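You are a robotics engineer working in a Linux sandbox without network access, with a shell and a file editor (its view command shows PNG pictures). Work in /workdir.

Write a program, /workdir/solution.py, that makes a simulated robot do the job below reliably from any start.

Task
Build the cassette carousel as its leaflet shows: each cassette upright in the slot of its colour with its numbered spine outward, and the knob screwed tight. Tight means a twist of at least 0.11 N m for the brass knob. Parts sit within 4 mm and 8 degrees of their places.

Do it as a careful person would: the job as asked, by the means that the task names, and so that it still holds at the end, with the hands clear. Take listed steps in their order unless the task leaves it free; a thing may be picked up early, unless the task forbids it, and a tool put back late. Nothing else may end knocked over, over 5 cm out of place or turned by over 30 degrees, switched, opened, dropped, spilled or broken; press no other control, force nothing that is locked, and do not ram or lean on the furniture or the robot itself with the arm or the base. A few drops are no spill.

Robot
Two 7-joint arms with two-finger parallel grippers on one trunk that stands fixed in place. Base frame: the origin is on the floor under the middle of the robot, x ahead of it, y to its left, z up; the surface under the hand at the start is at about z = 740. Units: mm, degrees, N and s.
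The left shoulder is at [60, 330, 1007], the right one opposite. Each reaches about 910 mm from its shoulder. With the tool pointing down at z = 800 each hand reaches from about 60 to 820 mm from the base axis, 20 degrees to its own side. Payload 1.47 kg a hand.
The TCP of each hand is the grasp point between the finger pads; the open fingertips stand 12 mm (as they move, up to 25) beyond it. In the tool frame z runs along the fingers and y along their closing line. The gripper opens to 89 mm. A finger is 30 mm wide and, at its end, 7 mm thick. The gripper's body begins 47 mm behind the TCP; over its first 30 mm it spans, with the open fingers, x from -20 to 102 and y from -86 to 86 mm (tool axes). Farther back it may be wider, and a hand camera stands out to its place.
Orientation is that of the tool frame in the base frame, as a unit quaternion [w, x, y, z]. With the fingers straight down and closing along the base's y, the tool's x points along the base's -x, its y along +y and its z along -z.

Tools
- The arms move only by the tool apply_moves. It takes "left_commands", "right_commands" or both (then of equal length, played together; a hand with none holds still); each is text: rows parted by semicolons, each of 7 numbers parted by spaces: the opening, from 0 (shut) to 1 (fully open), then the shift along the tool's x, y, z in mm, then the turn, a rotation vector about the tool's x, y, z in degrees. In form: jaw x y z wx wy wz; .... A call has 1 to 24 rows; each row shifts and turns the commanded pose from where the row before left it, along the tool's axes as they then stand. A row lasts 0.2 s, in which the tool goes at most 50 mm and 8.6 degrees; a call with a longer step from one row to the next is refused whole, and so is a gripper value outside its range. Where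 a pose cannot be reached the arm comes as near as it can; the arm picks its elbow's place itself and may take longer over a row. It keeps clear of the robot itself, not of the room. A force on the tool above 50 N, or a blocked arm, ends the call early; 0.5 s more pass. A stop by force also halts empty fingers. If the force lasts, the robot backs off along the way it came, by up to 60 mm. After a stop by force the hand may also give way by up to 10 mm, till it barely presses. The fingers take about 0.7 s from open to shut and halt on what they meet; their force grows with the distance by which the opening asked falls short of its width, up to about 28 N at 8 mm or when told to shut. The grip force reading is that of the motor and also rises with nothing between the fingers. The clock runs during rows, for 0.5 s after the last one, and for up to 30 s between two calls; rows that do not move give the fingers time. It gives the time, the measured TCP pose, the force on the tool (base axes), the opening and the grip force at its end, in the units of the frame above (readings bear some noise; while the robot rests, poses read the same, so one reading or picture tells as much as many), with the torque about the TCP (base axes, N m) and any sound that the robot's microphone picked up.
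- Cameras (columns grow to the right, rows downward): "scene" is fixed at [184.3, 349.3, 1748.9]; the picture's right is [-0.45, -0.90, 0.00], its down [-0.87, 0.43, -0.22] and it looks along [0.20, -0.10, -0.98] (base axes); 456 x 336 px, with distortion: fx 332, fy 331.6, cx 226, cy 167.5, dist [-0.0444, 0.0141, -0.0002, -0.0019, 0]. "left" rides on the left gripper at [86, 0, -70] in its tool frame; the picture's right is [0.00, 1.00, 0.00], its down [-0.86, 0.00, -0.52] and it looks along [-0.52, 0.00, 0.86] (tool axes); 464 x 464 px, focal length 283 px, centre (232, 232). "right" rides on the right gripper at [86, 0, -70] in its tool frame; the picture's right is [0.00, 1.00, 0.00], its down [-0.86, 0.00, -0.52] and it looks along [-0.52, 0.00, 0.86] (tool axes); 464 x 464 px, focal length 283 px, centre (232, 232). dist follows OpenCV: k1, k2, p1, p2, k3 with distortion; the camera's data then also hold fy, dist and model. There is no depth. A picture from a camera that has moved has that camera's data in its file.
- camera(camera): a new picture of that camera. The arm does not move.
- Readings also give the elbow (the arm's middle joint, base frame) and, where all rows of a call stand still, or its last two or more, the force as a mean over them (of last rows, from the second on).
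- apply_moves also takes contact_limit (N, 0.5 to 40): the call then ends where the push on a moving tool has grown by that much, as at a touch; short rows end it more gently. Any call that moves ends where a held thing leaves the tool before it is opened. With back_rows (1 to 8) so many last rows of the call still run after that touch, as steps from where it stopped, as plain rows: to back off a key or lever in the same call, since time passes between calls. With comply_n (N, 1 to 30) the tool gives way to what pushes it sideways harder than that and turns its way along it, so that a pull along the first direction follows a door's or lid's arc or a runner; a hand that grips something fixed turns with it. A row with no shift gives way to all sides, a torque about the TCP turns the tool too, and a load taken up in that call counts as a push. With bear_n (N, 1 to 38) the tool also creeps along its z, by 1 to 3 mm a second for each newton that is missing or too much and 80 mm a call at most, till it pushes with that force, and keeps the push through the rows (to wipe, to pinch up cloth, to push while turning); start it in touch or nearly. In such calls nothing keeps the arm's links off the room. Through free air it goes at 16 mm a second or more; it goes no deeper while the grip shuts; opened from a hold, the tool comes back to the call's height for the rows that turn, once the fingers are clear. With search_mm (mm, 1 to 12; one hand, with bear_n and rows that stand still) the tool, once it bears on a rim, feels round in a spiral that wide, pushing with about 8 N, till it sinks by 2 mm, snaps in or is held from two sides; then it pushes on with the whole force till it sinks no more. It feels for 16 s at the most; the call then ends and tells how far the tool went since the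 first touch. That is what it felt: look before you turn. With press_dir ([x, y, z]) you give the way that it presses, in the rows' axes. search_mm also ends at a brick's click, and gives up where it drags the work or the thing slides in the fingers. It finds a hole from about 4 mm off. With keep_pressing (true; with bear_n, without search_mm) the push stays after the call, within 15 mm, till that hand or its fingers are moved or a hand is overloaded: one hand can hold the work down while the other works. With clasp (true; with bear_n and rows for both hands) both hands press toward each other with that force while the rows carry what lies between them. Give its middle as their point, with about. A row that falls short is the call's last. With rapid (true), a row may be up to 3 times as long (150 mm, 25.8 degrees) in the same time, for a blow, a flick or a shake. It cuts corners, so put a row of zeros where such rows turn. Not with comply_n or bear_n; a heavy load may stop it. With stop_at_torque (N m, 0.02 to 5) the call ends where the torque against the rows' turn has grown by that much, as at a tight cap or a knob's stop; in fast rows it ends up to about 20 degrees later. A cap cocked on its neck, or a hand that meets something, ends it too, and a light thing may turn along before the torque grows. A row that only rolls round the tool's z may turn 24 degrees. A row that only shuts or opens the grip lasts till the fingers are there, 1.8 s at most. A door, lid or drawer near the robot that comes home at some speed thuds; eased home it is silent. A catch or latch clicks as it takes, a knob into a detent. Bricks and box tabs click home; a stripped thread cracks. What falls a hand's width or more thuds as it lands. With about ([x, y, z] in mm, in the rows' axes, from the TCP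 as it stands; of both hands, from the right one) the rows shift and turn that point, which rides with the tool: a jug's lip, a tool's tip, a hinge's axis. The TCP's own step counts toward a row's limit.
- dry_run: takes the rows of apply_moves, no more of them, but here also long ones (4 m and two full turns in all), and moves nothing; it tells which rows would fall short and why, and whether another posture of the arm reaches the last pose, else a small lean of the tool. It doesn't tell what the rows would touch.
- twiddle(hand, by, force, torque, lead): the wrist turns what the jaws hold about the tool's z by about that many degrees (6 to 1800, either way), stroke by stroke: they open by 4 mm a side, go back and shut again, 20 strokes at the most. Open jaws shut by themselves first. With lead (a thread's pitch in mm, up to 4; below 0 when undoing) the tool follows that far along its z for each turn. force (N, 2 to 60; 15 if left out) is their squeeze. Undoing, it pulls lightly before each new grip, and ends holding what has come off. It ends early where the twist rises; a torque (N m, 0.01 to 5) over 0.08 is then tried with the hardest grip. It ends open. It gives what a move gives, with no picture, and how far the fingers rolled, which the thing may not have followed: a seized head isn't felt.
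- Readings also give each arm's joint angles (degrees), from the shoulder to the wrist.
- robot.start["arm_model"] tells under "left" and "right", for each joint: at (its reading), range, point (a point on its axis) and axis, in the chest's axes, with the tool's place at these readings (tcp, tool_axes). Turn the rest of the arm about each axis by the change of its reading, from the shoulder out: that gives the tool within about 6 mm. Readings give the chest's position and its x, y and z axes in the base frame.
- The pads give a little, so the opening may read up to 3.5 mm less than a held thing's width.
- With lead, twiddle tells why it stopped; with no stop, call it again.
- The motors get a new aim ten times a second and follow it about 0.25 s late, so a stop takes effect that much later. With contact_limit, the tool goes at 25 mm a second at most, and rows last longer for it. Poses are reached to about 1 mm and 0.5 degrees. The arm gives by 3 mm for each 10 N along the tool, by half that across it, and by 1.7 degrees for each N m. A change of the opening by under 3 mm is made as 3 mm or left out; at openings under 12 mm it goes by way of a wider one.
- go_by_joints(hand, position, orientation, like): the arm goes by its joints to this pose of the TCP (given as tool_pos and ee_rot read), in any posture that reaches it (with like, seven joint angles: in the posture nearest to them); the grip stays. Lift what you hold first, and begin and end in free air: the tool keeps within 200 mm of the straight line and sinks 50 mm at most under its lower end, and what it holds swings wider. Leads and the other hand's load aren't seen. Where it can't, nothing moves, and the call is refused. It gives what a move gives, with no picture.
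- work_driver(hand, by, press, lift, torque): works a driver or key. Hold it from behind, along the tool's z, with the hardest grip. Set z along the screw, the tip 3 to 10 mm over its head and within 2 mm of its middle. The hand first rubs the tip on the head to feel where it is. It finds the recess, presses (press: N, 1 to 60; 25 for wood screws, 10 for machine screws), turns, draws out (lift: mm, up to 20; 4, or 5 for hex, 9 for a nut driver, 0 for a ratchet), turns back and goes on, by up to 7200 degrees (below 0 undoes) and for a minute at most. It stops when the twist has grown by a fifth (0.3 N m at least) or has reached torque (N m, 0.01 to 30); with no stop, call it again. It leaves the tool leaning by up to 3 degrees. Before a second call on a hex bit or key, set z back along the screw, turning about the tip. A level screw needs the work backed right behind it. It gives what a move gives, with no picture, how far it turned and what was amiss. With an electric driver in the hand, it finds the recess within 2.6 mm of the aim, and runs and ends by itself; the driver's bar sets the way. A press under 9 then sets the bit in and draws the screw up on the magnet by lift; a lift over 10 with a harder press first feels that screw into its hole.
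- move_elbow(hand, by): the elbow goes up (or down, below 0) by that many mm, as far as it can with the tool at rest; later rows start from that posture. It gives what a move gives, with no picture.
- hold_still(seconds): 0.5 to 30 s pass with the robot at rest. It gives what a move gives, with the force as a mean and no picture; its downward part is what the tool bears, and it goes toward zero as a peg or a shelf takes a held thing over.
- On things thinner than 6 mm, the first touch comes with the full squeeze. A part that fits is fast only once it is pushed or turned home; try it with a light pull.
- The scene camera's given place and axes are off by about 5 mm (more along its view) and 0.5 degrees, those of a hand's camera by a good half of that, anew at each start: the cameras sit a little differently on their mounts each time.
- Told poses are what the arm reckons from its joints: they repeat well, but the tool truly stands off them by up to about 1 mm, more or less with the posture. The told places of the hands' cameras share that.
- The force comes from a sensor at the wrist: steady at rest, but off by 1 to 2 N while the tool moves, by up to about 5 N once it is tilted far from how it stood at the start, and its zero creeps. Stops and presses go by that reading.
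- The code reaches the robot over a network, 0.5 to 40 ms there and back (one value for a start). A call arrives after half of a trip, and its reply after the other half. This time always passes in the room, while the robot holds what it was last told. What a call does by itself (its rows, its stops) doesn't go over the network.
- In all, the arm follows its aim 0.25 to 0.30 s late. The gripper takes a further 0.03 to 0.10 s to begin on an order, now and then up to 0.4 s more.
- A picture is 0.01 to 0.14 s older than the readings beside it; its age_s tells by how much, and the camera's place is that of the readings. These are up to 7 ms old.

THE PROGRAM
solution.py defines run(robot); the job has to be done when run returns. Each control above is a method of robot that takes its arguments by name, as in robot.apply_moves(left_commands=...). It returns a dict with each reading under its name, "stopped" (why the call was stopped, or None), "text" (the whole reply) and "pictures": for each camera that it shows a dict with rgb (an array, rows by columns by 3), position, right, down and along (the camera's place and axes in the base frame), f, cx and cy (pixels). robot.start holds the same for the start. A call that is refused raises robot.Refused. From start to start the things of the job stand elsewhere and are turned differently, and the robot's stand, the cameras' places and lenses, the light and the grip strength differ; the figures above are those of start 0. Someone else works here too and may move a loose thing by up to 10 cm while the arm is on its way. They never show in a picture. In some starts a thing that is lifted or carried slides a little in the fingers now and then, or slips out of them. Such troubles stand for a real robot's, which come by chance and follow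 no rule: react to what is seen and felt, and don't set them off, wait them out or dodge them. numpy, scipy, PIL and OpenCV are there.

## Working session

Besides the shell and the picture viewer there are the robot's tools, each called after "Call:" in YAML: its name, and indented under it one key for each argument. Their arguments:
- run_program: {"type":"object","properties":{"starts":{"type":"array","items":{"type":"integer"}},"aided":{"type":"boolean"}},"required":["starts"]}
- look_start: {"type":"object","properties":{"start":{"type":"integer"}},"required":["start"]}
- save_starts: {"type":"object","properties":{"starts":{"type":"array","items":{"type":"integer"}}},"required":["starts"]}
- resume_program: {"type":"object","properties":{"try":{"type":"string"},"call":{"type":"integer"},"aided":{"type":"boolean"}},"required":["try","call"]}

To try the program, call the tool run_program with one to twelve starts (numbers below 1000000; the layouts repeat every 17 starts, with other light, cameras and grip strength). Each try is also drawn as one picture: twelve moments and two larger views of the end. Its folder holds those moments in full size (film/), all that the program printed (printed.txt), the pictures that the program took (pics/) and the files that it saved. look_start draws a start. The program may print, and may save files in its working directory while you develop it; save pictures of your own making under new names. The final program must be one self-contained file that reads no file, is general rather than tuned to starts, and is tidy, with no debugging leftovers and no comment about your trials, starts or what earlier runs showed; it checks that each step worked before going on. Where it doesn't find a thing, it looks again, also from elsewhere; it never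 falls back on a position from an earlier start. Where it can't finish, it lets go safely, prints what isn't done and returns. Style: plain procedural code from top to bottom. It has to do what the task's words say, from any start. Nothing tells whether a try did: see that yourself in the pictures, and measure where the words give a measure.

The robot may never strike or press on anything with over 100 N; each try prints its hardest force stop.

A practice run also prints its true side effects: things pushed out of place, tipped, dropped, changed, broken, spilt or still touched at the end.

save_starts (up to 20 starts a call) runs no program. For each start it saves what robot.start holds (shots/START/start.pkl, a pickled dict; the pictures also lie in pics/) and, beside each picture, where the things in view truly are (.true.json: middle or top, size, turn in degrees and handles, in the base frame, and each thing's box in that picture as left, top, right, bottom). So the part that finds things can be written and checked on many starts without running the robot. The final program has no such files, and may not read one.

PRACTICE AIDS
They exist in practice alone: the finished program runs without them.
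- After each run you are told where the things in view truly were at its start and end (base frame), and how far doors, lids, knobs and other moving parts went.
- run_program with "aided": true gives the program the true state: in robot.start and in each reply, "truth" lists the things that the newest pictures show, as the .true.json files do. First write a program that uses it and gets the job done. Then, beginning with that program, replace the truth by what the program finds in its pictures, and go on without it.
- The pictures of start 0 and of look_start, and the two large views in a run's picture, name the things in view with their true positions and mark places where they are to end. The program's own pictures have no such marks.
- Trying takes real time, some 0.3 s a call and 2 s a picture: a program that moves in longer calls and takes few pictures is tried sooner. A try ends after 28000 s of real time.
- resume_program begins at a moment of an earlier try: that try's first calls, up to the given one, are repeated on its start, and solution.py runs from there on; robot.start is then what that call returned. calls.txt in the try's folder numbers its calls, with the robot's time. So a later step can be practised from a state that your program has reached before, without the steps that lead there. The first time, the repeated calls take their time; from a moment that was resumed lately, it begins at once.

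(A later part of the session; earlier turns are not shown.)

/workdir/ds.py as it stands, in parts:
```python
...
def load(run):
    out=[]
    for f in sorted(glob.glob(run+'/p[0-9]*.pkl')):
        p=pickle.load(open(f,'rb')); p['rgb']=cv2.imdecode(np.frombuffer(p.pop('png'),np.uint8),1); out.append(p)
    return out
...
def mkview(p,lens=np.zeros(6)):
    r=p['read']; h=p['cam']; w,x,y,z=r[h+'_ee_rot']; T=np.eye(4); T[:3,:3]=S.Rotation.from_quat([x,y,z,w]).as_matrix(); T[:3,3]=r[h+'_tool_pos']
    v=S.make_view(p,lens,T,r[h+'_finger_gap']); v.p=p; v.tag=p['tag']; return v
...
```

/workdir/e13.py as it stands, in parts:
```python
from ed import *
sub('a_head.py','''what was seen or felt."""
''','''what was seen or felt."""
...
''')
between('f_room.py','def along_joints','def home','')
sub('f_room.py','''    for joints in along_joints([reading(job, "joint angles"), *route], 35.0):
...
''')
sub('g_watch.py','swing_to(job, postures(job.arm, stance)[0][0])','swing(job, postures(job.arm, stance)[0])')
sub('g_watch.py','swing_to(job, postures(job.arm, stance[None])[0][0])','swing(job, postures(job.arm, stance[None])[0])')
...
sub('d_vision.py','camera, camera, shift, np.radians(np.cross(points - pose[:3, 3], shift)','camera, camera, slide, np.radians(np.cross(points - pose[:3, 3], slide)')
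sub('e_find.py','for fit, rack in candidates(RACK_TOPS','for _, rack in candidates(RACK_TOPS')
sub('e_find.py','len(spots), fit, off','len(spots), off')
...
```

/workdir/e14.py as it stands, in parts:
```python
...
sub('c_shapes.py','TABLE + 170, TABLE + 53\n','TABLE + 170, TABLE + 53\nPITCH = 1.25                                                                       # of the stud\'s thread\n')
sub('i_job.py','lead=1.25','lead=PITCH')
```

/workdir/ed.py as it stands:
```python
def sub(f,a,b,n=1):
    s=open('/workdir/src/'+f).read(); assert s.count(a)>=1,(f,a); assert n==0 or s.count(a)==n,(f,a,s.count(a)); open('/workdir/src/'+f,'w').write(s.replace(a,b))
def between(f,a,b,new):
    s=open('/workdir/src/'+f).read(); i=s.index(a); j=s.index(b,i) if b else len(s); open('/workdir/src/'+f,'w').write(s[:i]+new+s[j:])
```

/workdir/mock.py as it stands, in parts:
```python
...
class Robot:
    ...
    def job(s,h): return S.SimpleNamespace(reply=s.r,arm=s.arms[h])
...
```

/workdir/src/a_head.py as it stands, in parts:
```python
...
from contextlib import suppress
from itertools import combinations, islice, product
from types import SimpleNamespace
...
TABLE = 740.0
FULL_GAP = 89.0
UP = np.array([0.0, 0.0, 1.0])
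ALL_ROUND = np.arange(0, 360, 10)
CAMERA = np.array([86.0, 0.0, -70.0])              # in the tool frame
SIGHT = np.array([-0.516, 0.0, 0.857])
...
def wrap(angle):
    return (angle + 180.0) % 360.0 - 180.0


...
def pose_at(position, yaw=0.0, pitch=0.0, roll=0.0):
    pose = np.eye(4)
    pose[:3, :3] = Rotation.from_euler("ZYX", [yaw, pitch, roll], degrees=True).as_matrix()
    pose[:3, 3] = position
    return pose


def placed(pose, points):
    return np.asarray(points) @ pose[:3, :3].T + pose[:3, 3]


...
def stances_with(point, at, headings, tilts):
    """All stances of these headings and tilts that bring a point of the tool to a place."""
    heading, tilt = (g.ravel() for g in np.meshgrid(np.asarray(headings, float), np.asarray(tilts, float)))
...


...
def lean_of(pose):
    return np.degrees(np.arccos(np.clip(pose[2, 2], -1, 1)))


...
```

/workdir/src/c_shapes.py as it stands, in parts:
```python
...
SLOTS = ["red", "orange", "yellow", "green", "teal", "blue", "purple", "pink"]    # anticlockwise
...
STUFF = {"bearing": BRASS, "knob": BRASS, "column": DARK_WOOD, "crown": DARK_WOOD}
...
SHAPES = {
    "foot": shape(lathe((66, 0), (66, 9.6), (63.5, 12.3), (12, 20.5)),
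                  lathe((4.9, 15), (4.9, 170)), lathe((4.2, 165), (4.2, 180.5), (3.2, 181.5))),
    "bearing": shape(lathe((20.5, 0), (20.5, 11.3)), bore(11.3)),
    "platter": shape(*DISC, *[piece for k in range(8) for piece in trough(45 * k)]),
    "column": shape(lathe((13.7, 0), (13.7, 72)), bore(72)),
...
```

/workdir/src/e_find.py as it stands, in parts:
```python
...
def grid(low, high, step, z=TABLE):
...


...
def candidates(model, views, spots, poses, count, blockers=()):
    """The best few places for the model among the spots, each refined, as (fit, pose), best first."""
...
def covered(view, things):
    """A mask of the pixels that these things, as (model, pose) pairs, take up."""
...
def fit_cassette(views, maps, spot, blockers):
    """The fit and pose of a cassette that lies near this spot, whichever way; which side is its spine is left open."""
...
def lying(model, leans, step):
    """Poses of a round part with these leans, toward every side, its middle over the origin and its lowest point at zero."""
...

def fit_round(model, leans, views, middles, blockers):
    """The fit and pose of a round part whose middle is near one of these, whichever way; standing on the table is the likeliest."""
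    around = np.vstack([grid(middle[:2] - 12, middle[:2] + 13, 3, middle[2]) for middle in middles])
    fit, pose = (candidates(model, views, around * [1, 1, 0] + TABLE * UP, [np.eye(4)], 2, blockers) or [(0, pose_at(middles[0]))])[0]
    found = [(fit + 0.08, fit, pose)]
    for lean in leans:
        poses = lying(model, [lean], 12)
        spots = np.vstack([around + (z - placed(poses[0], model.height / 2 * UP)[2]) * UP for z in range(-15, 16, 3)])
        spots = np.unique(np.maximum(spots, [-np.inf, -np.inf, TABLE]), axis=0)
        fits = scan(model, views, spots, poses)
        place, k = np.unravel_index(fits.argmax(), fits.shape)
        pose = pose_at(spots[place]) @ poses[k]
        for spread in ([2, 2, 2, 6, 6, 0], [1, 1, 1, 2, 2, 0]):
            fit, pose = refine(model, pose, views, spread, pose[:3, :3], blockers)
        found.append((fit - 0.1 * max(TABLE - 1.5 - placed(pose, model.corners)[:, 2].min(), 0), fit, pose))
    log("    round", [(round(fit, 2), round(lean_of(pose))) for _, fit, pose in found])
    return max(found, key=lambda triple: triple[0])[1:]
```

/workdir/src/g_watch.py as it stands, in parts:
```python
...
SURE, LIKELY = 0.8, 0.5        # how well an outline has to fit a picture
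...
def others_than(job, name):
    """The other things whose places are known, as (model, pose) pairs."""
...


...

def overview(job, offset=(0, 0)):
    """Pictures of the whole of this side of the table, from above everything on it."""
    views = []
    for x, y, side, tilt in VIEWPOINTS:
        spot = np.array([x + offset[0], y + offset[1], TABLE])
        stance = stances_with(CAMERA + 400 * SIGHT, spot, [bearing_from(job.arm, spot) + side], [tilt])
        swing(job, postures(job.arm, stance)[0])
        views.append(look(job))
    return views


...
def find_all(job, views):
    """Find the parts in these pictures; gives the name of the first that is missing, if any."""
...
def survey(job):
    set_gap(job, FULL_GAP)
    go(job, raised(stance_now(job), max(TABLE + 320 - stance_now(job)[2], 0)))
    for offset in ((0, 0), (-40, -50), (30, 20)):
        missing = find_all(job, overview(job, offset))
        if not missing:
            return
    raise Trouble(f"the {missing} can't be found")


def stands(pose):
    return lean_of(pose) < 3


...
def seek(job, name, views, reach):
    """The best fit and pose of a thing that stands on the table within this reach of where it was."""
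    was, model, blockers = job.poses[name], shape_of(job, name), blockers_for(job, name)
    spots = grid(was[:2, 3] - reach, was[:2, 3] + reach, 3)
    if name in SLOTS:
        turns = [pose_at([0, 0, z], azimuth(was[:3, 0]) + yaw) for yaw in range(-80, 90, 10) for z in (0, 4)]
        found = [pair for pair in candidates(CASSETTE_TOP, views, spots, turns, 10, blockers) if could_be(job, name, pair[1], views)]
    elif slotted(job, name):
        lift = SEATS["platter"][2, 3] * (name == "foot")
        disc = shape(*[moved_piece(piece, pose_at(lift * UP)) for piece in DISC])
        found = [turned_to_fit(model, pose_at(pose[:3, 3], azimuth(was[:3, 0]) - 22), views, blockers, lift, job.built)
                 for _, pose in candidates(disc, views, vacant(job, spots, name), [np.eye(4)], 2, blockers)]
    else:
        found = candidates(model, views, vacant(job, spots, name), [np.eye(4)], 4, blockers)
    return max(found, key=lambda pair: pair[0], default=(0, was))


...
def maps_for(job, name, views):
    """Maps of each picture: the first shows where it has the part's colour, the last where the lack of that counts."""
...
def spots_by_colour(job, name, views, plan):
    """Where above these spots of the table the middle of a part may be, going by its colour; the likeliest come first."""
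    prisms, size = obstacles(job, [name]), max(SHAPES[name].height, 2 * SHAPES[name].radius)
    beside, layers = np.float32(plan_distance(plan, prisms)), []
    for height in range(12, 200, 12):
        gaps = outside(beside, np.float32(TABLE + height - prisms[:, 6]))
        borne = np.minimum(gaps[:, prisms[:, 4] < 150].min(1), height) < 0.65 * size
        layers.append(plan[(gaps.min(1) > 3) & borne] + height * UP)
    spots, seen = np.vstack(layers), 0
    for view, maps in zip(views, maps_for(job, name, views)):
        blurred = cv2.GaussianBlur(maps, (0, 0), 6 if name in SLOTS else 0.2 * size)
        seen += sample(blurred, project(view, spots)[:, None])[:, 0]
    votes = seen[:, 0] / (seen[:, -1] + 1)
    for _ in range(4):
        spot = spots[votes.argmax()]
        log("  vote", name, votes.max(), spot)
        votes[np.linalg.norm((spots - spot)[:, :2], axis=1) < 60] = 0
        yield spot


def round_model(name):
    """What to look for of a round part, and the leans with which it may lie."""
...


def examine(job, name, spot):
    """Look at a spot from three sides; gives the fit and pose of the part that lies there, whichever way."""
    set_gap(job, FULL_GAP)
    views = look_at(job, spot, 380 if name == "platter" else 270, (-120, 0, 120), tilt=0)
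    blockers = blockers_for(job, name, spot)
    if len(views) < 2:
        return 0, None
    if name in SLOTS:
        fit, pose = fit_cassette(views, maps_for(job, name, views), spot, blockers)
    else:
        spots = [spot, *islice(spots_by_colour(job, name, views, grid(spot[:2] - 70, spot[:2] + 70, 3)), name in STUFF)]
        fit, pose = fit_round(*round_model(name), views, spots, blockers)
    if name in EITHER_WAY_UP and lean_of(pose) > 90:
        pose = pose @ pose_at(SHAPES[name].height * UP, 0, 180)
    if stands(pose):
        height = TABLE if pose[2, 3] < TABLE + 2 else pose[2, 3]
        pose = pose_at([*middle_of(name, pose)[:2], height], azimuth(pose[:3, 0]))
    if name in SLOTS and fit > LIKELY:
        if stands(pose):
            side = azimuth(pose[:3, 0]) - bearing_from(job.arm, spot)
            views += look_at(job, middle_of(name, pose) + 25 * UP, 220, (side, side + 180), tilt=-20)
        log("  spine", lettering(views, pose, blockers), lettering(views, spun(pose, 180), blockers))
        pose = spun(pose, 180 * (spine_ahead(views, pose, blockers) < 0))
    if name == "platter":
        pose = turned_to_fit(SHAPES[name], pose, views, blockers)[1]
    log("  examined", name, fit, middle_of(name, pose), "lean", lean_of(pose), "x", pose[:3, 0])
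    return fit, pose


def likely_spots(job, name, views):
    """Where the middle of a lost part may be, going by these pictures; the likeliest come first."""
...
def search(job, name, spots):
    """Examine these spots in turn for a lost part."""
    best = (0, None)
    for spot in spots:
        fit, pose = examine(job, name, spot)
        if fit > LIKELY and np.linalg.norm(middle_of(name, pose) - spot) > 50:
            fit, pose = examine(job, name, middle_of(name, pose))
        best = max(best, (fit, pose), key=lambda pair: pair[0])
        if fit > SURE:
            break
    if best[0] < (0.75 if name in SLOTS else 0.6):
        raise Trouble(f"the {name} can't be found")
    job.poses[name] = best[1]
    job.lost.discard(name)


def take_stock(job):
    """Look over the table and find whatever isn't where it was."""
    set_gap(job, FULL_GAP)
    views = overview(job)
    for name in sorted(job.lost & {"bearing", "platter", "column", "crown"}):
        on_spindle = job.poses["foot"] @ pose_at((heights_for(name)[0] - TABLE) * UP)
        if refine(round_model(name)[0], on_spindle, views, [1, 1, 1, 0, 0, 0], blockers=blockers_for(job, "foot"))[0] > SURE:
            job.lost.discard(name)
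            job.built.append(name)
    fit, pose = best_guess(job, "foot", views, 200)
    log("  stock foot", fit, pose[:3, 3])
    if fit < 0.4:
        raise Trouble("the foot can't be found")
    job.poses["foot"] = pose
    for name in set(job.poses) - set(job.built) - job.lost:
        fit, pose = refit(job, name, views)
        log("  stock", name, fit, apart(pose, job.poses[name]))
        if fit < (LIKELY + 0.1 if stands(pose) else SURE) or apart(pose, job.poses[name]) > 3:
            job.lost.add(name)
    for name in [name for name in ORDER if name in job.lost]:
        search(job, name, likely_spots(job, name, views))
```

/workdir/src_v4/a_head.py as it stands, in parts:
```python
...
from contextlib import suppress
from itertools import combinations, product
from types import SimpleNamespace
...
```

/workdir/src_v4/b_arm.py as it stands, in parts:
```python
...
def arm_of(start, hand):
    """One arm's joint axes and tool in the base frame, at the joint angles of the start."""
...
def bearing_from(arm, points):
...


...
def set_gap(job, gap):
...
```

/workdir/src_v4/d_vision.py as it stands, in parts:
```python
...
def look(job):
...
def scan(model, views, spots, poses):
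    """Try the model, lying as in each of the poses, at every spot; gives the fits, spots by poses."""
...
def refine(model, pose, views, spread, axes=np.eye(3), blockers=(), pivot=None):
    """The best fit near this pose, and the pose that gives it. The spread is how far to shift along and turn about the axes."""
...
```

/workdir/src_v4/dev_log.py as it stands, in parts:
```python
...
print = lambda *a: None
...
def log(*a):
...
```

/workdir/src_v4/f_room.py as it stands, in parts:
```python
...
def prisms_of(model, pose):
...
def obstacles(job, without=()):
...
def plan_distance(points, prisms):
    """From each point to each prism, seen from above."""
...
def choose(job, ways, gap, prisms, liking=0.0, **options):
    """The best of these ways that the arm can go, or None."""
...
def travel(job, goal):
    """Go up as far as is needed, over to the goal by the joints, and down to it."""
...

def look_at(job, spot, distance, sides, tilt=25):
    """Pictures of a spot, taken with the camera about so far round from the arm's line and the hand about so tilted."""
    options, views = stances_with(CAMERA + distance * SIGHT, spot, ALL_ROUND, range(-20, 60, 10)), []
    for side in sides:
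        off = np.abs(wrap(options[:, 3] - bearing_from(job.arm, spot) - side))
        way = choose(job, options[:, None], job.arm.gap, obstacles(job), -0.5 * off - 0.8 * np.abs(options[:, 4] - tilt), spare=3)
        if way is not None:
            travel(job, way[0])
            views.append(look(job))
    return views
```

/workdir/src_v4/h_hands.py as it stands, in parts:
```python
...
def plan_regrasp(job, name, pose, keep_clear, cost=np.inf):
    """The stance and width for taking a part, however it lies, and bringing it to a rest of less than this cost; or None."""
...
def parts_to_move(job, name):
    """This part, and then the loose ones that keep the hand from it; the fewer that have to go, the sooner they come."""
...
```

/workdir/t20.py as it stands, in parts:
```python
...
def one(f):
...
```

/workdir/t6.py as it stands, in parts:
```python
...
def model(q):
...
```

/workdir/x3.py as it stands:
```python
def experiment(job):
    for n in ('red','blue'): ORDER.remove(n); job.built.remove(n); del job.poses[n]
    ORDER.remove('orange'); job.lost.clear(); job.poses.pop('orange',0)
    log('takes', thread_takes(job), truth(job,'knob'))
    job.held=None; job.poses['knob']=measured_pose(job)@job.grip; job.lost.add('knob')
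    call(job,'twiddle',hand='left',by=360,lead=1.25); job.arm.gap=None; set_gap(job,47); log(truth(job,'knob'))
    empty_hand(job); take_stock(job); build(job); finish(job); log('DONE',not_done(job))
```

```bash
cd /workdir && cat > e15.py <<'E'
from ed import *
between('e_find.py','def fit_round(',None,'''def stuff_share(model, pose, views, maps):
    """How much of what a round part in this pose would take up of the pictures has its colour."""
    seen = np.ones(2)
    for view, colours in zip(views, maps):
        seen += colours[cv2.erode(covered(view, [(model, pose)]), np.ones((5, 5), np.uint8)) > 0].sum(0)
    return min(seen[0] / seen[1], 1)


def fit_round(model, leans, views, maps, middles, blockers):
    """The fit and pose of a round part whose middle is near one of these, whichever way; standing on the table is the likeliest."""
    around = np.vstack([grid(middle[:2] - 12, middle[:2] + 13, 3, middle[2]) for middle in middles])
    found = [(fit + 0.08, fit, pose) for fit, pose in candidates(model, views, around * [1, 1, 0] + TABLE * UP, [np.eye(4)], 2, blockers)]
    for lean in leans:
        poses = lying(model, [lean], 12)
        spots = np.vstack([around + (z - placed(poses[0], model.height / 2 * UP)[2]) * UP for z in range(-15, 16, 3)])
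        spots = np.unique(np.maximum(spots, [-np.inf, -np.inf, TABLE]), axis=0)
        fits = scan(model, views, spots, poses)
        place, k = np.unravel_index(fits.argmax(), fits.shape)
        pose = pose_at(spots[place]) @ poses[k]
        for spread in ([2, 2, 2, 6, 6, 0], [1, 1, 1, 2, 2, 0]):
            fit, pose = refine(model, pose, views, spread, pose[:3, :3], blockers)
        found.append((fit - 0.1 * max(TABLE - 1.5 - placed(pose, model.corners)[:, 2].min(), 0), fit, pose))
    shares = np.array([stuff_share(model, pose, views, maps) for _, _, pose in found])
    log("    round", [(round(fit, 2), round(lean_of(pose)), round(float(share), 2)) for (_, fit, pose), share in zip(found, shares)])
    best = np.argmax([worth for worth, _, _ in found] + 0.3 * shares + (shares > 0.15))
    return found[best][1] * (shares[best] > 0.15), found[best][2]
''')
sub('g_watch.py','''    if name in SLOTS:
        fit, pose = fit_cassette(views, maps_for(job, name, views), spot, blockers)
    else:
        spots = [spot, *islice(spots_by_colour(job, name, views, grid(spot[:2] - 70, spot[:2] + 70, 3)), name in STUFF)]
        fit, pose = fit_round(*round_model(name), views, spots, blockers)
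''','''    if name in SLOTS:
        fit, pose = fit_cassette(views, maps_for(job, name, views), spot, blockers)
    elif name in STUFF:
        middle = next(spots_by_colour(job, name, views, grid(spot[:2] - 70, spot[:2] + 70, 3)), spot)
        fit, pose = fit_round(*round_model(name), views, maps_for(job, name, views), [spot, middle], blockers)
    else:
        fit, pose = fit_round(*round_model(name), views, [], [spot], blockers)
''')
sub('a_head.py','combinations, islice, product','combinations, product')
sub('g_watch.py','''    for _ in range(4):
        spot = spots[votes.argmax()]
        log("  vote"''','''    for _ in range(min(len(spots), 4)):
        spot = spots[votes.argmax()]
        log("  vote"''')
sub('g_watch.py',"(0.75 if name in SLOTS else 0.6)","(0.75 if name in SLOTS else LIKELY)")
sub('g_watch.py','''def take_stock(job):
    """Look over the table and find whatever isn't where it was."""
    set_gap(job, FULL_GAP)
    views = overview(job)
''','''def take_stock(job, attempt):
    """Look over the table and find whatever isn't where it was; what a fallen part hides has to wait till that is gone."""
    set_gap(job, FULL_GAP)
    views, fallen = overview(job, attempt), set(job.lost)
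''')
sub('g_watch.py','''        search(job, name, likely_spots(job, name, views))''','''        over = [row for other in fallen - job.lost - set(job.built) for row in prisms_of(SHAPES[other], job.poses[other])]
        if name not in fallen and over and plan_distance(job.poses[name][:3, 3], np.array(over)).min() < 0:
            job.lost.discard(name)
        else:
            search(job, name, likely_spots(job, name, views))''')
sub('g_watch.py','''def overview(job, offset=(0, 0)):
    """Pictures of the whole of this side of the table, from above everything on it."""
    views = []
''','''def overview(job, attempt):
    """Pictures of the whole of this side of the table, from above everything on it; at each attempt from other places."""
    views, offset = [], [(0, 0), (-40, -50), (30, 20)][attempt % 3]
''')
sub('g_watch.py','''    for offset in ((0, 0), (-40, -50), (30, 20)):
        missing = find_all(job, overview(job, offset))''','''    for attempt in range(3):
        missing = find_all(job, overview(job, attempt))''')
sub('i_job.py','take_stock(job)','take_stock(job, troubles.get(step, 1) - 1)')
E
python3 e15.py; grep -n "overview\|take_stock" *.py src/*.py | grep -v "^solution\|^e[0-9]" | cut -c1-150; cat src/b_arm.py | sed -n 75,172p
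```

```text
mock.py:48:    S.pick=pick; S.inspect=lambda job:S.look_at(job,job.poses['foot'][:3,3]+130*S.UP,290,(-110,0,110),tilt=10); S.take_stock=lambda job:Non
t25.py:1:# collect the overviews in which a round part was lost
t25b.py:1:# collect the overviews in which a round part was lost
x3.py:7:    empty_hand(job); take_stock(job); build(job); finish(job); log('DONE',not_done(job))
src/dev_res.py:17:    empty_hand(job); take_stock(job); build(job); finish(job); log('DONE',not_done(job))
src/g_watch.py:28:def overview(job, attempt):
src/g_watch.py:104:        missing = find_all(job, overview(job, attempt))
src/g_watch.py:305:def take_stock(job, attempt):
src/g_watch.py:308:    views, fallen = overview(job, attempt), set(job.lost)
src/i_job.py:249:                take_stock(job, troubles.get(step, 1) - 1)

def measured_pose(job):
    w, x, y, z = reading(job, "ee_rot")
    pose = np.eye(4)
    pose[:3, :3] = Rotation.from_quat([x, y, z, w]).as_matrix()
    pose[:3, 3] = reading(job, "tool_pos")
    return pose


def stance_now(job):
    pose = measured_pose(job)
    return stance_of(pose[:3, 3], pose[:3, :3])


def call(job, control, **arguments):
    """Use one of the robot's controls; gives the reason why it stopped early, or None."""
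    try:
        job.reply = getattr(job.robot, control)(**arguments)
    except job.robot.Refused as refusal:
        raise Refusal(f"a move was refused: {refusal}") from None
    trace(job, control, arguments)
    if job.held and reading(job, "finger_gap") < job.width - 7:
        name, job.held = job.held, None
        job.poses[name] = measured_pose(job) @ job.grip
        job.lost.add(name)
        raise Trouble(f"the {name} left the fingers")
    return job.reply["stopped"]


def send(job, rows, **options):
    """Play rows of shifts and turns in the tool's axes."""
    jaw = job.arm.gap / FULL_GAP
    for first in range(0, len(rows), 24):
        text = "; ".join(" ".join(f"{v:.3f}" for v in (jaw, *row)) for row in rows[first:first + 24])
        stopped = call(job, "apply_moves", **{job.arm.hand + "_commands": text}, **options)
        if stopped:
            return stopped
    return None


def shift(job, by, step, **options):
    """Shift the hand by so much in the base frame, in rows of this length."""
    count = max(int(np.ceil(np.linalg.norm(by) / step)), 1)
    return send(job, [[*np.asarray(by) @ measured_pose(job)[:3, :3] / count, 0, 0, 0]] * count, **options)


def follow(job, stances, step=30.0, **options):
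    """Go through the stances in straight lines, from where the hand is measured to be."""
    rows, last = [], measured_pose(job)
    for stance in in_steps([stance_now(job), *stances], step, turn=7.0):
        pose = tool_pose(stance)
        change = np.linalg.inv(last) @ pose
        turn = Rotation.from_matrix(change[:3, :3]).as_rotvec(degrees=True)
        parts = int(np.ceil(max(np.linalg.norm(turn), 1e-6) / 8.4))
        rows += [[*change[:3, 3] / parts, *turn / parts]] * parts
        last = pose
    return send(job, rows, **options)


def go(job, stance, step=30.0, **options):
    """Go straight to a stance through free air."""
    for _ in range(3):
        stopped = follow(job, [stance], step, **options)
        if stopped and "left the tool" in stopped:
            continue
        if stopped or apart(measured_pose(job), tool_pose(stance)) < 2.5:
            break
    if stopped or apart(measured_pose(job), tool_pose(stance)) > 8:
        raise Trouble("the hand met something on its way" if stopped else "the hand can't reach that far")


def along_joints(route, step):
    pairs = zip(route[:-1], route[1:])
    return np.vstack([np.linspace(a, b, int(np.abs((b - a) / [1, 1, 1, 1, 1.5, 1.5, 2]).max() / step) + 2)[1:] for a, b in pairs])


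def swing(job, route):
    """Go through these postures by the joints. Where the robot refuses that, rows lead the tool the same way."""
    chain = links(job.arm, route)
    for k, joints in enumerate(route):
        x, y, z, w = Rotation.from_matrix(chain.tool[k]).as_quat().tolist()
        try:
            stopped = call(job, "go_by_joints", hand=job.arm.hand, position=chain.tcp[k].tolist(),
                           orientation=[w, x, y, z], like=joints.tolist())
        except Refusal:
            rest = links(job.arm, along_joints([reading(job, "joint angles"), *route[k:]], 4.0))
            log("    NOTE by rows", reading(job, "joint angles"), route[-1])
            stopped = follow(job, list(map(stance_of, rest.tcp, rest.tool)))
            if not stopped:
                return
        if stopped:
            raise Trouble(f"the arm was stopped on its way: {stopped}")


def set_gap(job, gap):
    if gap != job.arm.gap:
        job.arm.gap = gap
        send(job, [[0] * 6])
```

```bash
cd /workdir && cat > e15.py <<'E'
from ed import *
sub('g_watch.py','''def take_stock(job, attempt):
    """Look over the table and find whatever isn't where it was; what a fallen part hides has to wait till that is gone."""
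    set_gap(job, FULL_GAP)
    views, fallen = overview(job, attempt), set(job.lost)
''','''def buried(job, name):
    """Whether a fallen part lies over the place on the table where this one stood."""
    place = job.poses[name][:3, 3]
    over = [row for model, pose in others_than(job, name) if not stands(pose) for row in prisms_of(model, pose)]
    return place[2] < TABLE + 1 and np.any(plan_distance(place, np.reshape(over, (-1, 7))) < 0)


def take_stock(job, attempt):
    """Look over the table and find whatever isn't where it was. A part that is buried is looked at when its turn comes."""
    set_gap(job, FULL_GAP)
    views = overview(job, attempt)
''')
sub('g_watch.py','''        over = [row for other in fallen - job.lost - set(job.built) for row in prisms_of(SHAPES[other], job.poses[other])]
        if name not in fallen and over and plan_distance(job.poses[name][:3, 3], np.array(over)).min() < 0:
''','''        if buried(job, name):
''')
sub('dev_res.py','take_stock(job)','take_stock(job, 0)')
E
python3 e15.py; sed -i 's/take_stock(job)/take_stock(job, 0)/' x3.py; sed -i 's/S.take_stock=lambda job:/S.take_stock=lambda job,k:/' mock.py; ./mk.sh dev_log.py; cat > t31.py <<'E'
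from t20 import *
from types import SimpleNamespace
C=pickle.load(open('lostround.pkl','rb'))
S.log=lambda *a: print(*[np.round(v,2) if isinstance(v,(np.ndarray,float)) else v for v in a]); S.set_gap=lambda *a:None
for i in map(int,sys.argv[1:]):
    d,ks,n,t=C[i]
    ps=[one(f'{d}/p{k:03d}.pkl') for k in ks]; j=SimpleNamespace(**ps[0]['job']); vs=[mkview(p,j.lens) for p in ps]
    st=pickle.load(open(f"shots/{int(d.split('start')[1])%17}/start.pkl",'rb')); j.arm=S.arm_of(st,'left'); j.reply=ps[-1]['read']; j.arm.gap=89
    S.look_at=lambda *a,**k:vs
    S.search(j,n,S.likely_spots(j,n,vs)); print(t['centre'],t['tilt'])
    print(S.plan_regrasp(j,n,j.poses[n],()), list(S.parts_to_move(j,n))[:4])
E
OMP_NUM_THREADS=1 timeout 550 python3 -u t31.py 19 11 23 0
```

```text
  rough platter 0.27 [963.08 -78.46 763.22] 0.0
    round [(0.27, 0, 1.0), (0.25, 3, 1.0), (0.25, 10, 1.0), (0.25, 15, 1.0), (0.24, 21, 1.0), (0.08, 53, 1.0), (0.14, 63, 1.0), (0.22, 70, 1.0)]
  examined platter 0.27 [963.   -78.54 763.18] lean 0.0 x [-0.92 -0.38  0.  ]
  rough platter 0.33 [659.88  -1.25 849.37] 70.0
    round [(0.12, 4, 1.0), (0.09, 7, 1.0), (0.12, 13, 1.0), (0.13, 23, 1.0), (0.28, 57, 1.0), (0.49, 64, 1.0), (0.5, 65, 1.0)]
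  examined platter 0.5 [662.98   5.07 849.01] lean 64.7 x [-0.   -0.43 -0.9 ]Traceback (most recent call last):
  File "/workdir/t31.py", line 10, in <module>
    S.search(j,n,S.likely_spots(j,n,vs)); print(t['centre'],t['tilt'])
    ~~~~~~~~^^^^^^^^^^^^^^^^^^^^^^^^^^^^
  File "/workdir/solution.py", line 1358, in search
    raise Trouble(f"the {name} can't be found")
solution.Trouble: the platter can't be found
```

```bash
cd /workdir && python3 - <<'E'
from ed import *
sub('e_find.py',"for spread in ([2, 2, 2, 6, 6, 0], [1, 1, 1, 2, 2, 0]):","for spread in ([2, 2, 2, 6, 6, 0], [3, 3, 3, 4, 4, 0], [1, 1, 1, 2, 2, 0]):")
E
./mk.sh dev_log.py; OMP_NUM_THREADS=1 timeout 550 python3 -u t31.py 19 11 23 0 14 2>&1 | cut -c1-220
```

```text
  rough platter 0.27 [963.08 -78.46 763.22] 0.0
    round [(0.27, 0, 1.0), (0.25, 3, 1.0), (0.25, 10, 1.0), (0.26, 16, 1.0), (0.25, 20, 1.0), (0.08, 55, 1.0), (0.14, 62, 1.0), (0.22, 70, 1.0)]
  examined platter 0.27 [963.   -78.54 763.18] lean 0.0 x [-0.92 -0.38  0.  ]
  rough platter 0.33 [659.88  -1.25 849.37] 70.0
    round [(0.12, 4, 1.0), (0.1, 6, 1.0), (0.12, 13, 1.0), (0.13, 24, 1.0), (0.29, 57, 1.0), (0.5, 65, 1.0), (0.5, 65, 1.0)]
  examined platter 0.5 [663.17   4.97 848.99] lean 64.62 x [ 0.   -0.43 -0.9 ]
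[664.0, 14.0, 844.0] 70
  regrasp platter 29.11 [659.4  -12.09 866.29 -83.68 -10.   -18.  ] 41.6 lean 0 tilt 53.21 tried 0
  regrasp platter 29.11 [659.4  -12.09 866.29 -83.68 -10.   -18.  ] 41.6 lean 0 tilt 53.21 tried 0
  regrasp platter 29.11 [659.4  -12.09 866.29 -83.68 -10.   -18.  ] 41.6 lean 0 tilt 53.21 tried 0
(array([659.4032558 , -12.08517767, 866.28796992, -83.67678064,
       -10.        , -17.99885335]), 41.6) ['platter', 'crown', 'crown']
  vote knob 0.22568929 [408.13 414.   776.  ]
  vote knob 0.22961992 [407.13 416.   776.  ]
    round [(0.51, 0, 0.33), (0.24, 0, 0.17), (0.48, 7, 0.31), (0.54, 16, 0.32), (0.5, 55, 0.32), (0.31, 77, 0.15), (0.31, 82, 0.16), (0.49, 123, 0.33), (0.56, 164, 0.34), (0.5, 176, 0.34)]
  examined knob 0.51 [407.78 423.65 755.5 ] lean 0.0 x [1. 0. 0.]
  vote knob 0.18491177 [216.13 474.   752.  ]
  vote knob 0.28658867 [200.13 473.   752.  ]
    round [(0.31, 0, 0.49), (0.35, 10, 0.53), (0.34, 26, 0.53), (0.34, 49, 0.53), (0.38, 68, 0.4), (0.4, 90, 0.49), (0.27, 133, 0.5), (0.35, 155, 0.51), (0.32, 169, 0.51)]
  examined knob 0.4 [193.39 473.4  761.35] lean 90.17 x [-0. -0. -1.]
  vote knob 0.1773273 [882.13 156.   752.  ]
  vote knob 0.18187508 [881.13 152.   752.  ]
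    round [(0.3, 0, 0.2), (0.36, 3, 0.19), (0.37, 27, 0.2), (0.32, 39, 0.18), (0.39, 75, 0.21), (0.34, 87, 0.21), (0.35, 137, 0.16), (0.29, 156, 0.16), (0.42, 167, 0.2)]
  examined knob 0.42 [887.02 143.58 758.95] lean 166.58 x [-0.97 -0.    0.23]
  vote knob 0.1309 [216.13 120.   752.  ]
  vote knob 0.1493176 [209.13 122.   752.  ]
    round [(0.16, 11, 0.01), (0.19, 36, 0.08), (0.19, 53, 0.18), (0.28, 69, 0.11), (0.26, 95, 0.17), (0.19, 128, 0.11), (0.21, 144, 0.13), (0.13, 177, 0.12)]
  examined knob 0.26 [206.45 115.83 758.17] lean 95.49 x [-0.09  0.02 -1.  ]
[407.0, 422.0, 773.0] 160
  regrasp knob 5.23 [405.67 427.31 787.21 -60.    30.     0.  ] 31.6 lean 0 tilt 30.0 tried 0
  regrasp knob -10.17 [406.19 414.64 785.66 260.   -10.     0.  ] 31.6 lean 0 tilt -10.0 tried 0
  regrasp knob 7.86 [411.53 422.29 786.22 160.     0.     0.  ] 31.6 lean 0 tilt 0.0 tried 0
  regrasp knob 5.71 [407.72 423.3  787.11  80.     0.     0.  ] 31.6 lean 0 tilt 0.0 tried 0
  regrasp knob 11.22 [406.75 429.48 786.83 100.   -20.     0.  ] 31.6 lean 0 tilt -20.0 tried 0
  regrasp knob -1.31 [406.19 414.64 785.66 260.   -10.     0.  ] 31.6 lean 0 tilt -10.0 tried 0
  regrasp knob -10.17 [406.19 414.64 785.66 260.   -10.     0.  ] 31.6 lean 0 tilt -10.0 tried 0
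  regrasp knob 20.48 [407.04 423.65 784.    -0.     0.     0.  ] 31.6 lean 0 tilt 0.0 tried 0
None ['knob', 'purple', 'blue', 'purple']
  vote knob 0.40114734 [388.26 216.   752.  ]
  vote knob 0.39979622 [387.26 215.   752.  ]
    round [(0.27, 0, 0.42), (0.3, 5, 0.41), (0.31, 32, 0.39), (0.32, 47, 0.39), (0.5, 78, 0.5), (0.46, 88, 0.51), (0.32, 125, 0.48), (0.29, 147, 0.47), (0.29, 174, 0.44)]
  examined knob 0.5 [389.79 219.56 755.26] lean 78.28 x [-0.2  -0.   -0.98]
  vote knob 0.26374817 [508.26 234.   752.  ]
  vote knob 0.27722967 [510.26 236.   752.  ]
    round [(0.17, 0, 0.29), (0.16, 0, 0.32), (0.22, 5, 0.28), (0.24, 27, 0.28), (0.28, 47, 0.27), (0.29, 75, 0.3), (0.25, 91, 0.27), (0.24, 133, 0.29), (0.17, 156, 0.3), (0.5, 171, 0.16)]
  examined knob 0.5 [520.77 253.75 758.77] lean 170.98 x [-1.    0.01 -0.05]
  vote knob 0.24758188 [574.26 198.   896.  ]
  vote knob 0.27722967 [510.26 236.   752.  ]
    round [(0.24, 0, 0.01), (0.17, 0, 0.29), (0.23, 7, 0.2), (0.34, 28, 0.28), (0.27, 50, 0.18), (0.34, 72, 0.19), (0.3, 94, 0.19), (0.29, 141, 0.18), (0.29, 153, 0.14), (0.29, 175, 0.16)]
  examined knob 0.34 [581.01 199.36 912.94] lean 28.24 x [-0.09 -0.88 -0.46]
  vote knob 0.2127262 [604.26 270.   776.  ]
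  vote knob 0.23334877 [573.26 200.   896.  ]
    round [(0.2, 0, 0.23), (0.15, 0, 0.21), (0.27, 11, 0.22), (0.26, 21, 0.23), (0.37, 63, 0.24), (0.3, 65, 0.19), (0.37, 89, 0.26), (0.29, 138, 0.2), (0.24, 160, 0.21), (0.29, 176, 0.16)]
  examined knob 0.37 [613.61 284.83 755.21] lean 89.28 x [-0.   -0.01 -1.  ]
Traceback (most recent call last):
  File "/workdir/t31.py", line 10, in <module>
    S.search(j,n,S.likely_spots(j,n,vs)); print(t['centre'],t['tilt'])
    ~~~~~~~~^^^^^^^^^^^^^^^^^^^^^^^^^^^^
  File "/workdir/solution.py", line 1358, in search
    raise Trouble(f"the {name} can't be found")
solution.Trouble: the knob can't be found
```

```bash
cd /workdir && python3 - <<'E'
from ed import *
sub('e_find.py',"for spread in ([2, 2, 2, 6, 6, 0], [3, 3, 3, 4, 4, 0], [1, 1, 1, 2, 2, 0]):","for spread in ([2, 2, 2, 6, 6, 0], [1, 1, 1, 2, 2, 0]):")
sub('e_find.py',"return found[best][1] * (shares[best] > 0.15), found[best][2]","return (found[best][1] + 0.3 * shares[best] - 0.1) * (shares[best] > 0.15), found[best][2]")
between('f_room.py','def look_at(',None,'''def look_at(job, spot, distance, sides, tilt=25):
    """Pictures of a spot, taken with the camera about so far off and so far round from the arm's line, and the hand about so tilted."""
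    options = np.vstack([stances_with(CAMERA + (distance + more) * SIGHT, spot, ALL_ROUND, range(-20, 60, 10)) for more in (0, 70)])
    liking, views = -0.8 * np.abs(options[:, 4] - tilt) - np.repeat([0, 25], len(options) // 2), []
    for side in sides:
        off = np.abs(wrap(options[:, 3] - bearing_from(job.arm, spot) - side))
        way = choose(job, options[:, None], job.arm.gap, obstacles(job), liking - 0.5 * off, spare=3)
        if way is not None:
            travel(job, way[0])
            views.append(look(job))
    return views
''')
sub('g_watch.py','380 if name == "platter" else 270','{"platter": 380, "knob": 200}.get(name, 270)')
E
./mk.sh dev_log.py dev_drop.py
```

```text
(no output)
```

Call:
run_program:
  starts: [27,30,31,3,7,14]
  aided: true

```text
start 27: the program ran to its end; ended at 1996 s after 1214 calls; force stops 0; side effects: carousel knob was dropped, not set down; carousel platter was dropped, not set down; carousel bearing was dropped, not set down; picture: runs/037_start27/film.png
truly, at the start (base frame, mm): carousel foot middle [497.0, 182.0, 831.0], turned 136.0 degrees; brass bearing middle [316.0, 184.0, 745.0], turned -119.0 degrees; carousel platter middle [498.0, -53.0, 763.0], turned -177.0 degrees; red cassette case middle [502.0, 448.0, 798.0], turned -90.0 degrees; orange cassette case middle [398.0, 402.0, 798.0], turned -90.0 degrees; yellow cassette case middle [502.0, 356.0, 798.0], turned -90.0 degrees; green cassette case middle [398.0, 494.0, 798.0], turned -90.0 degrees; teal cassette case middle [398.0, 356.0, 798.0], turned -90.0 degrees; blue cassette case middle [502.0, 402.0, 798.0], turned -90.0 degrees; purple cassette case middle [398.0, 448.0, 798.0], turned -90.0 degrees; pink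 cassette case middle [502.0, 494.0, 798.0], turned -90.0 degrees; carousel column middle [344.0, -45.0, 776.0], turned -53.0 degrees; carousel crown middle [306.0, 86.0, 750.0], turned 84.0 degrees; brass knob middle [278.0, 516.0, 755.0], turned -79.0 degrees; paper panel middle [467.0, -250.0, 811.0], turned -90.0 degrees; paper panel middle [423.0, -250.0, 811.0], turned -90.0 degrees
truly, at the end (base frame, mm): carousel platter middle [497.0, 183.0, 794.0], turned 178.0 degrees; red cassette case middle [502.0, 448.0, 798.0], turned -90.0 degrees; orange cassette case middle [451.0, 232.0, 831.0], turned -137.0 degrees; yellow cassette case middle [431.0, 186.0, 831.0], turned -91.0 degrees; green cassette case middle [449.0, 138.0, 831.0], turned -47.0 degrees; teal cassette case middle [398.0, 356.0, 798.0], turned -90.0 degrees; blue cassette case middle [502.0, 402.0, 798.0], turned -90.0 degrees; purple cassette case middle [398.0, 448.0, 798.0], turned -90.0 degrees; pink cassette case middle [502.0, 494.0, 798.0], turned -90.0 degrees; carousel crown middle [497.0, 183.0, 899.0], turned 97.0 degrees; brass knob middle [497.0, 183.0, 925.0], turned -113.0 degrees; lantern post middle [305.0, -373.0, 828.0], turned -90.0 degrees; brass post cap middle [275.0, -475.0, 753.0], turned 90.0 degrees; brass post cap middle [335.0, -495.0, 753.0], turned 90.0 degrees; lantern post middle [305.0, -321.0, 828.0], turned 0.0 degrees; lantern post middle [305.0, -269.0, 828.0], turned 90.0 degrees

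start 30: the program ran to its end; ended at 807 s after 519 calls; force stops 0; side effects: none; picture: runs/037_start30/film.png
truly, at the start (base frame, mm): carousel foot middle [652.0, 71.0, 831.0], turned -168.0 degrees; brass bearing middle [502.0, 446.0, 745.0], turned -70.0 degrees; carousel platter middle [687.0, -158.0, 763.0], turned -14.0 degrees; red cassette case middle [702.0, 348.0, 798.0], turned -90.0 degrees; orange cassette case middle [598.0, 302.0, 798.0], turned -90.0 degrees; yellow cassette case middle [702.0, 256.0, 798.0], turned -90.0 degrees; green cassette case middle [598.0, 394.0, 798.0], turned -90.0 degrees; teal cassette case middle [598.0, 256.0, 798.0], turned -90.0 degrees; blue cassette case middle [702.0, 302.0, 798.0], turned -90.0 degrees; purple cassette case middle [598.0, 348.0, 798.0], turned -90.0 degrees; pink cassette case middle [702.0, 394.0, 798.0], turned -90.0 degrees; carousel column middle [491.0, 332.0, 776.0], turned -128.0 degrees; carousel crown middle [483.0, -57.0, 750.0], turned 157.0 degrees; brass knob middle [643.0, 206.0, 755.0], turned 55.0 degrees; lantern post middle [505.0, -317.0, 828.0], turned -90.0 degrees; lantern post middle [505.0, -369.0, 828.0], turned 90.0 degrees
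truly, at the end (base frame, mm): carousel foot middle [652.0, 71.0, 831.0], turned -168.0 degrees; brass bearing middle [652.0, 71.0, 766.0], turned -177.0 degrees; carousel platter middle [797.0, 161.0, 763.0], turned -153.0 degrees; red cassette case middle [702.0, 348.0, 798.0], turned -90.0 degrees; orange cassette case middle [598.0, 302.0, 798.0], turned -90.0 degrees; yellow cassette case middle [703.0, 256.0, 798.0], turned -89.0 degrees; green cassette case middle [598.0, 394.0, 798.0], turned -90.0 degrees; teal cassette case middle [598.0, 256.0, 798.0], turned -90.0 degrees; blue cassette case middle [702.0, 302.0, 798.0], turned -90.0 degrees; purple cassette case middle [598.0, 348.0, 798.0], turned -90.0 degrees; pink cassette case middle [702.0, 394.0, 798.0], turned -90.0 degrees; carousel column middle [491.0, 332.0, 776.0], turned -128.0 degrees; carousel crown middle [483.0, -57.0, 750.0], turned 157.0 degrees; brass knob middle [501.0, 181.0, 755.0], turned 75.0 degrees; lantern post middle [505.0, -473.0, 828.0], turned -90.0 degrees; lantern post middle [505.0, -421.0, 828.0], turned 0.0 degrees

start 31: the simulator could not run this start; take another

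start 3: the program ran to its end; ended at 1474 s after 950 calls; force stops 0; side effects: none; picture: runs/037_start3/film.png
truly, at the start (base frame, mm): carousel foot middle [648.0, 90.0, 831.0], turned -90.0 degrees; brass bearing middle [685.0, 205.0, 745.0], turned 2.0 degrees; carousel platter middle [510.0, -147.0, 763.0], turned 98.0 degrees; red cassette case middle [652.0, 348.0, 798.0], turned -90.0 degrees; orange cassette case middle [548.0, 302.0, 798.0], turned -90.0 degrees; yellow cassette case middle [652.0, 256.0, 798.0], turned -90.0 degrees; green cassette case middle [548.0, 394.0, 798.0], turned -90.0 degrees; teal cassette case middle [548.0, 256.0, 798.0], turned -90.0 degrees; blue cassette case middle [652.0, 302.0, 798.0], turned -90.0 degrees; purple cassette case middle [548.0, 348.0, 798.0], turned -90.0 degrees; pink cassette case middle [652.0, 394.0, 798.0], turned -90.0 degrees; carousel column middle [464.0, 193.0, 776.0], turned 4.0 degrees; carousel crown middle [485.0, 60.0, 750.0], turned -114.0 degrees; brass knob middle [452.0, 418.0, 755.0], turned 141.0 degrees; lantern post middle [455.0, -317.0, 828.0], turned -90.0 degrees
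truly, at the end (base frame, mm): carousel foot middle [633.0, 91.0, 831.0], turned -83.0 degrees; carousel platter middle [633.0, 91.0, 794.0], turned 143.0 degrees; red cassette case middle [652.0, 348.0, 798.0], turned -90.0 degrees; orange cassette case middle [673.0, 145.0, 831.0], turned 143.0 degrees; yellow cassette case middle [624.0, 157.0, 831.0], turned -172.0 degrees; green cassette case middle [580.0, 130.0, 831.0], turned -127.0 degrees; teal cassette case middle [546.0, 256.0, 798.0], turned -91.0 degrees; blue cassette case middle [652.0, 302.0, 798.0], turned -90.0 degrees; purple cassette case middle [548.0, 348.0, 798.0], turned -90.0 degrees; pink cassette case middle [652.0, 394.0, 798.0], turned -90.0 degrees; carousel column middle [633.0, 91.0, 853.0], turned 82.0 degrees; carousel crown middle [633.0, 92.0, 899.0], turned -136.0 degrees; brass knob middle [551.0, 172.0, 755.0], turned 153.0 degrees; lantern post middle [455.0, -473.0, 828.0], turned -90.0 degrees; lantern post middle [455.0, -421.0, 828.0], turned 0.0 degrees; lantern post middle [455.0, -369.0, 828.0], turned 90.0 degrees

start 7: the program ran to its end; ended at 997 s after 624 calls; force stops 0; side effects: none; picture: runs/037_start7/film.png
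truly, at the start (base frame, mm): carousel foot middle [485.0, 109.0, 831.0], turned -112.0 degrees; brass bearing middle [280.0, 338.0, 745.0], turned -163.0 degrees; carousel platter middle [476.0, -118.0, 763.0], turned -84.0 degrees; red cassette case middle [502.0, 348.0, 798.0], turned -90.0 degrees; orange cassette case middle [398.0, 302.0, 798.0], turned -90.0 degrees; yellow cassette case middle [502.0, 256.0, 798.0], turned -90.0 degrees; green cassette case middle [398.0, 394.0, 798.0], turned -90.0 degrees; teal cassette case middle [398.0, 256.0, 798.0], turned -90.0 degrees; blue cassette case middle [502.0, 302.0, 798.0], turned -90.0 degrees; purple cassette case middle [398.0, 348.0, 798.0], turned -90.0 degrees; pink cassette case middle [502.0, 394.0, 798.0], turned -90.0 degrees; carousel column middle [237.0, 180.0, 776.0], turned -180.0 degrees; carousel crown middle [282.0, -79.0, 750.0], turned -36.0 degrees; brass knob middle [322.0, 208.0, 755.0], turned -115.0 degrees; carousel leaflet middle [740.0, 123.0, 873.0], turned -88.0 degrees; paper panel middle [503.0, -350.0, 811.0], turned -90.0 degrees
truly, at the end (base frame, mm): carousel platter middle [485.0, 109.0, 794.0], turned -104.0 degrees; red cassette case middle [502.0, 348.0, 798.0], turned -90.0 degrees; orange cassette case middle [428.0, 75.0, 831.0], turned -59.0 degrees; yellow cassette case middle [469.0, 46.0, 831.0], turned -14.0 degrees; green cassette case middle [519.0, 53.0, 831.0], turned 30.0 degrees; blue cassette case middle [502.0, 302.0, 798.0], turned -90.0 degrees; pink cassette case middle [502.0, 394.0, 798.0], turned -90.0 degrees; carousel crown middle [485.0, 109.0, 899.0], turned -24.0 degrees; brass knob middle [485.0, 109.0, 925.0], turned -26.0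 degrees; lantern post middle [305.0, -473.0, 828.0], turned -90.0 degrees; lantern post middle [305.0, -421.0, 828.0], turned 0.0 degrees; brass post cap middle [275.0, -575.0, 753.0], turned 90.0 degrees; brass post cap middle [335.0, -595.0, 753.0], turned 90.0 degrees; paper panel middle [423.0, -350.0, 811.0], turned -90.0 degrees; carousel leaflet middle [740.0, 123.0, 873.0], turned -88.0 degrees; lantern base middle [455.0, -530.0, 764.0], turned -90.0 degrees

start 14: the program ran to its end; ended at 1193 s after 875 calls; force stops 0; side effects: carousel knob on the floor; picture: runs/037_start14/film.png
truly, at the start (base frame, mm): carousel foot middle [567.0, 87.0, 831.0], turned -10.0 degrees; brass bearing middle [420.0, 147.0, 745.0], turned 93.0 degrees; carousel platter middle [595.0, -130.0, 763.0], turned 93.0 degrees; red cassette case middle [602.0, 348.0, 798.0], turned -90.0 degrees; orange cassette case middle [498.0, 302.0, 798.0], turned -90.0 degrees; yellow cassette case middle [602.0, 256.0, 798.0], turned -90.0 degrees; green cassette case middle [498.0, 394.0, 798.0], turned -90.0 degrees; teal cassette case middle [498.0, 256.0, 798.0], turned -90.0 degrees; blue cassette case middle [602.0, 302.0, 798.0], turned -90.0 degrees; purple cassette case middle [498.0, 348.0, 798.0], turned -90.0 degrees; pink cassette case middle [602.0, 394.0, 798.0], turned -90.0 degrees; carousel column middle [400.0, 222.0, 776.0], turned 129.0 degrees; carousel crown middle [406.0, -120.0, 750.0], turned -137.0 degrees; brass knob middle [406.0, 356.0, 755.0], turned 178.0 degrees; lantern post middle [405.0, -317.0, 828.0], turned -90.0 degrees; paper panel middle [523.0, -350.0, 811.0], turned -90.0 degrees
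truly, at the end (base frame, mm): carousel platter middle [567.0, 87.0, 794.0], turned 121.0 degrees; orange cassette case middle [624.0, 121.0, 831.0], turned 120.0 degrees; yellow cassette case middle [584.0, 150.0, 831.0], turned 166.0 degrees; green cassette case middle [534.0, 144.0, 831.0], turned -149.0 degrees; teal cassette case middle [499.0, 256.0, 798.0], turned -90.0 degrees; blue cassette case middle [602.0, 302.0, 798.0], turned -90.0 degrees; carousel column middle [568.0, 87.0, 853.0], turned 163.0 degrees; carousel crown middle [568.0, 87.0, 899.0], turned -123.0 degrees; lantern post middle [405.0, -473.0, 828.0], turned -90.0 degrees; lantern post middle [405.0, -421.0, 828.0], turned 0.0 degrees; lantern post middle [405.0, -369.0, 828.0], turned 90.0 degrees; brass post cap middle [375.0, -575.0, 753.0], turned 90.0 degrees; lantern post middle [405.0, -317.0, 828.0], turned -90.0 degrees; brass post cap middle [435.0, -595.0, 753.0], turned 90.0 degrees; paper panel middle [523.0, -350.0, 811.0], turned -90.0 degrees; lantern base middle [555.0, -530.0, 764.0], turned -90.0 degrees
```

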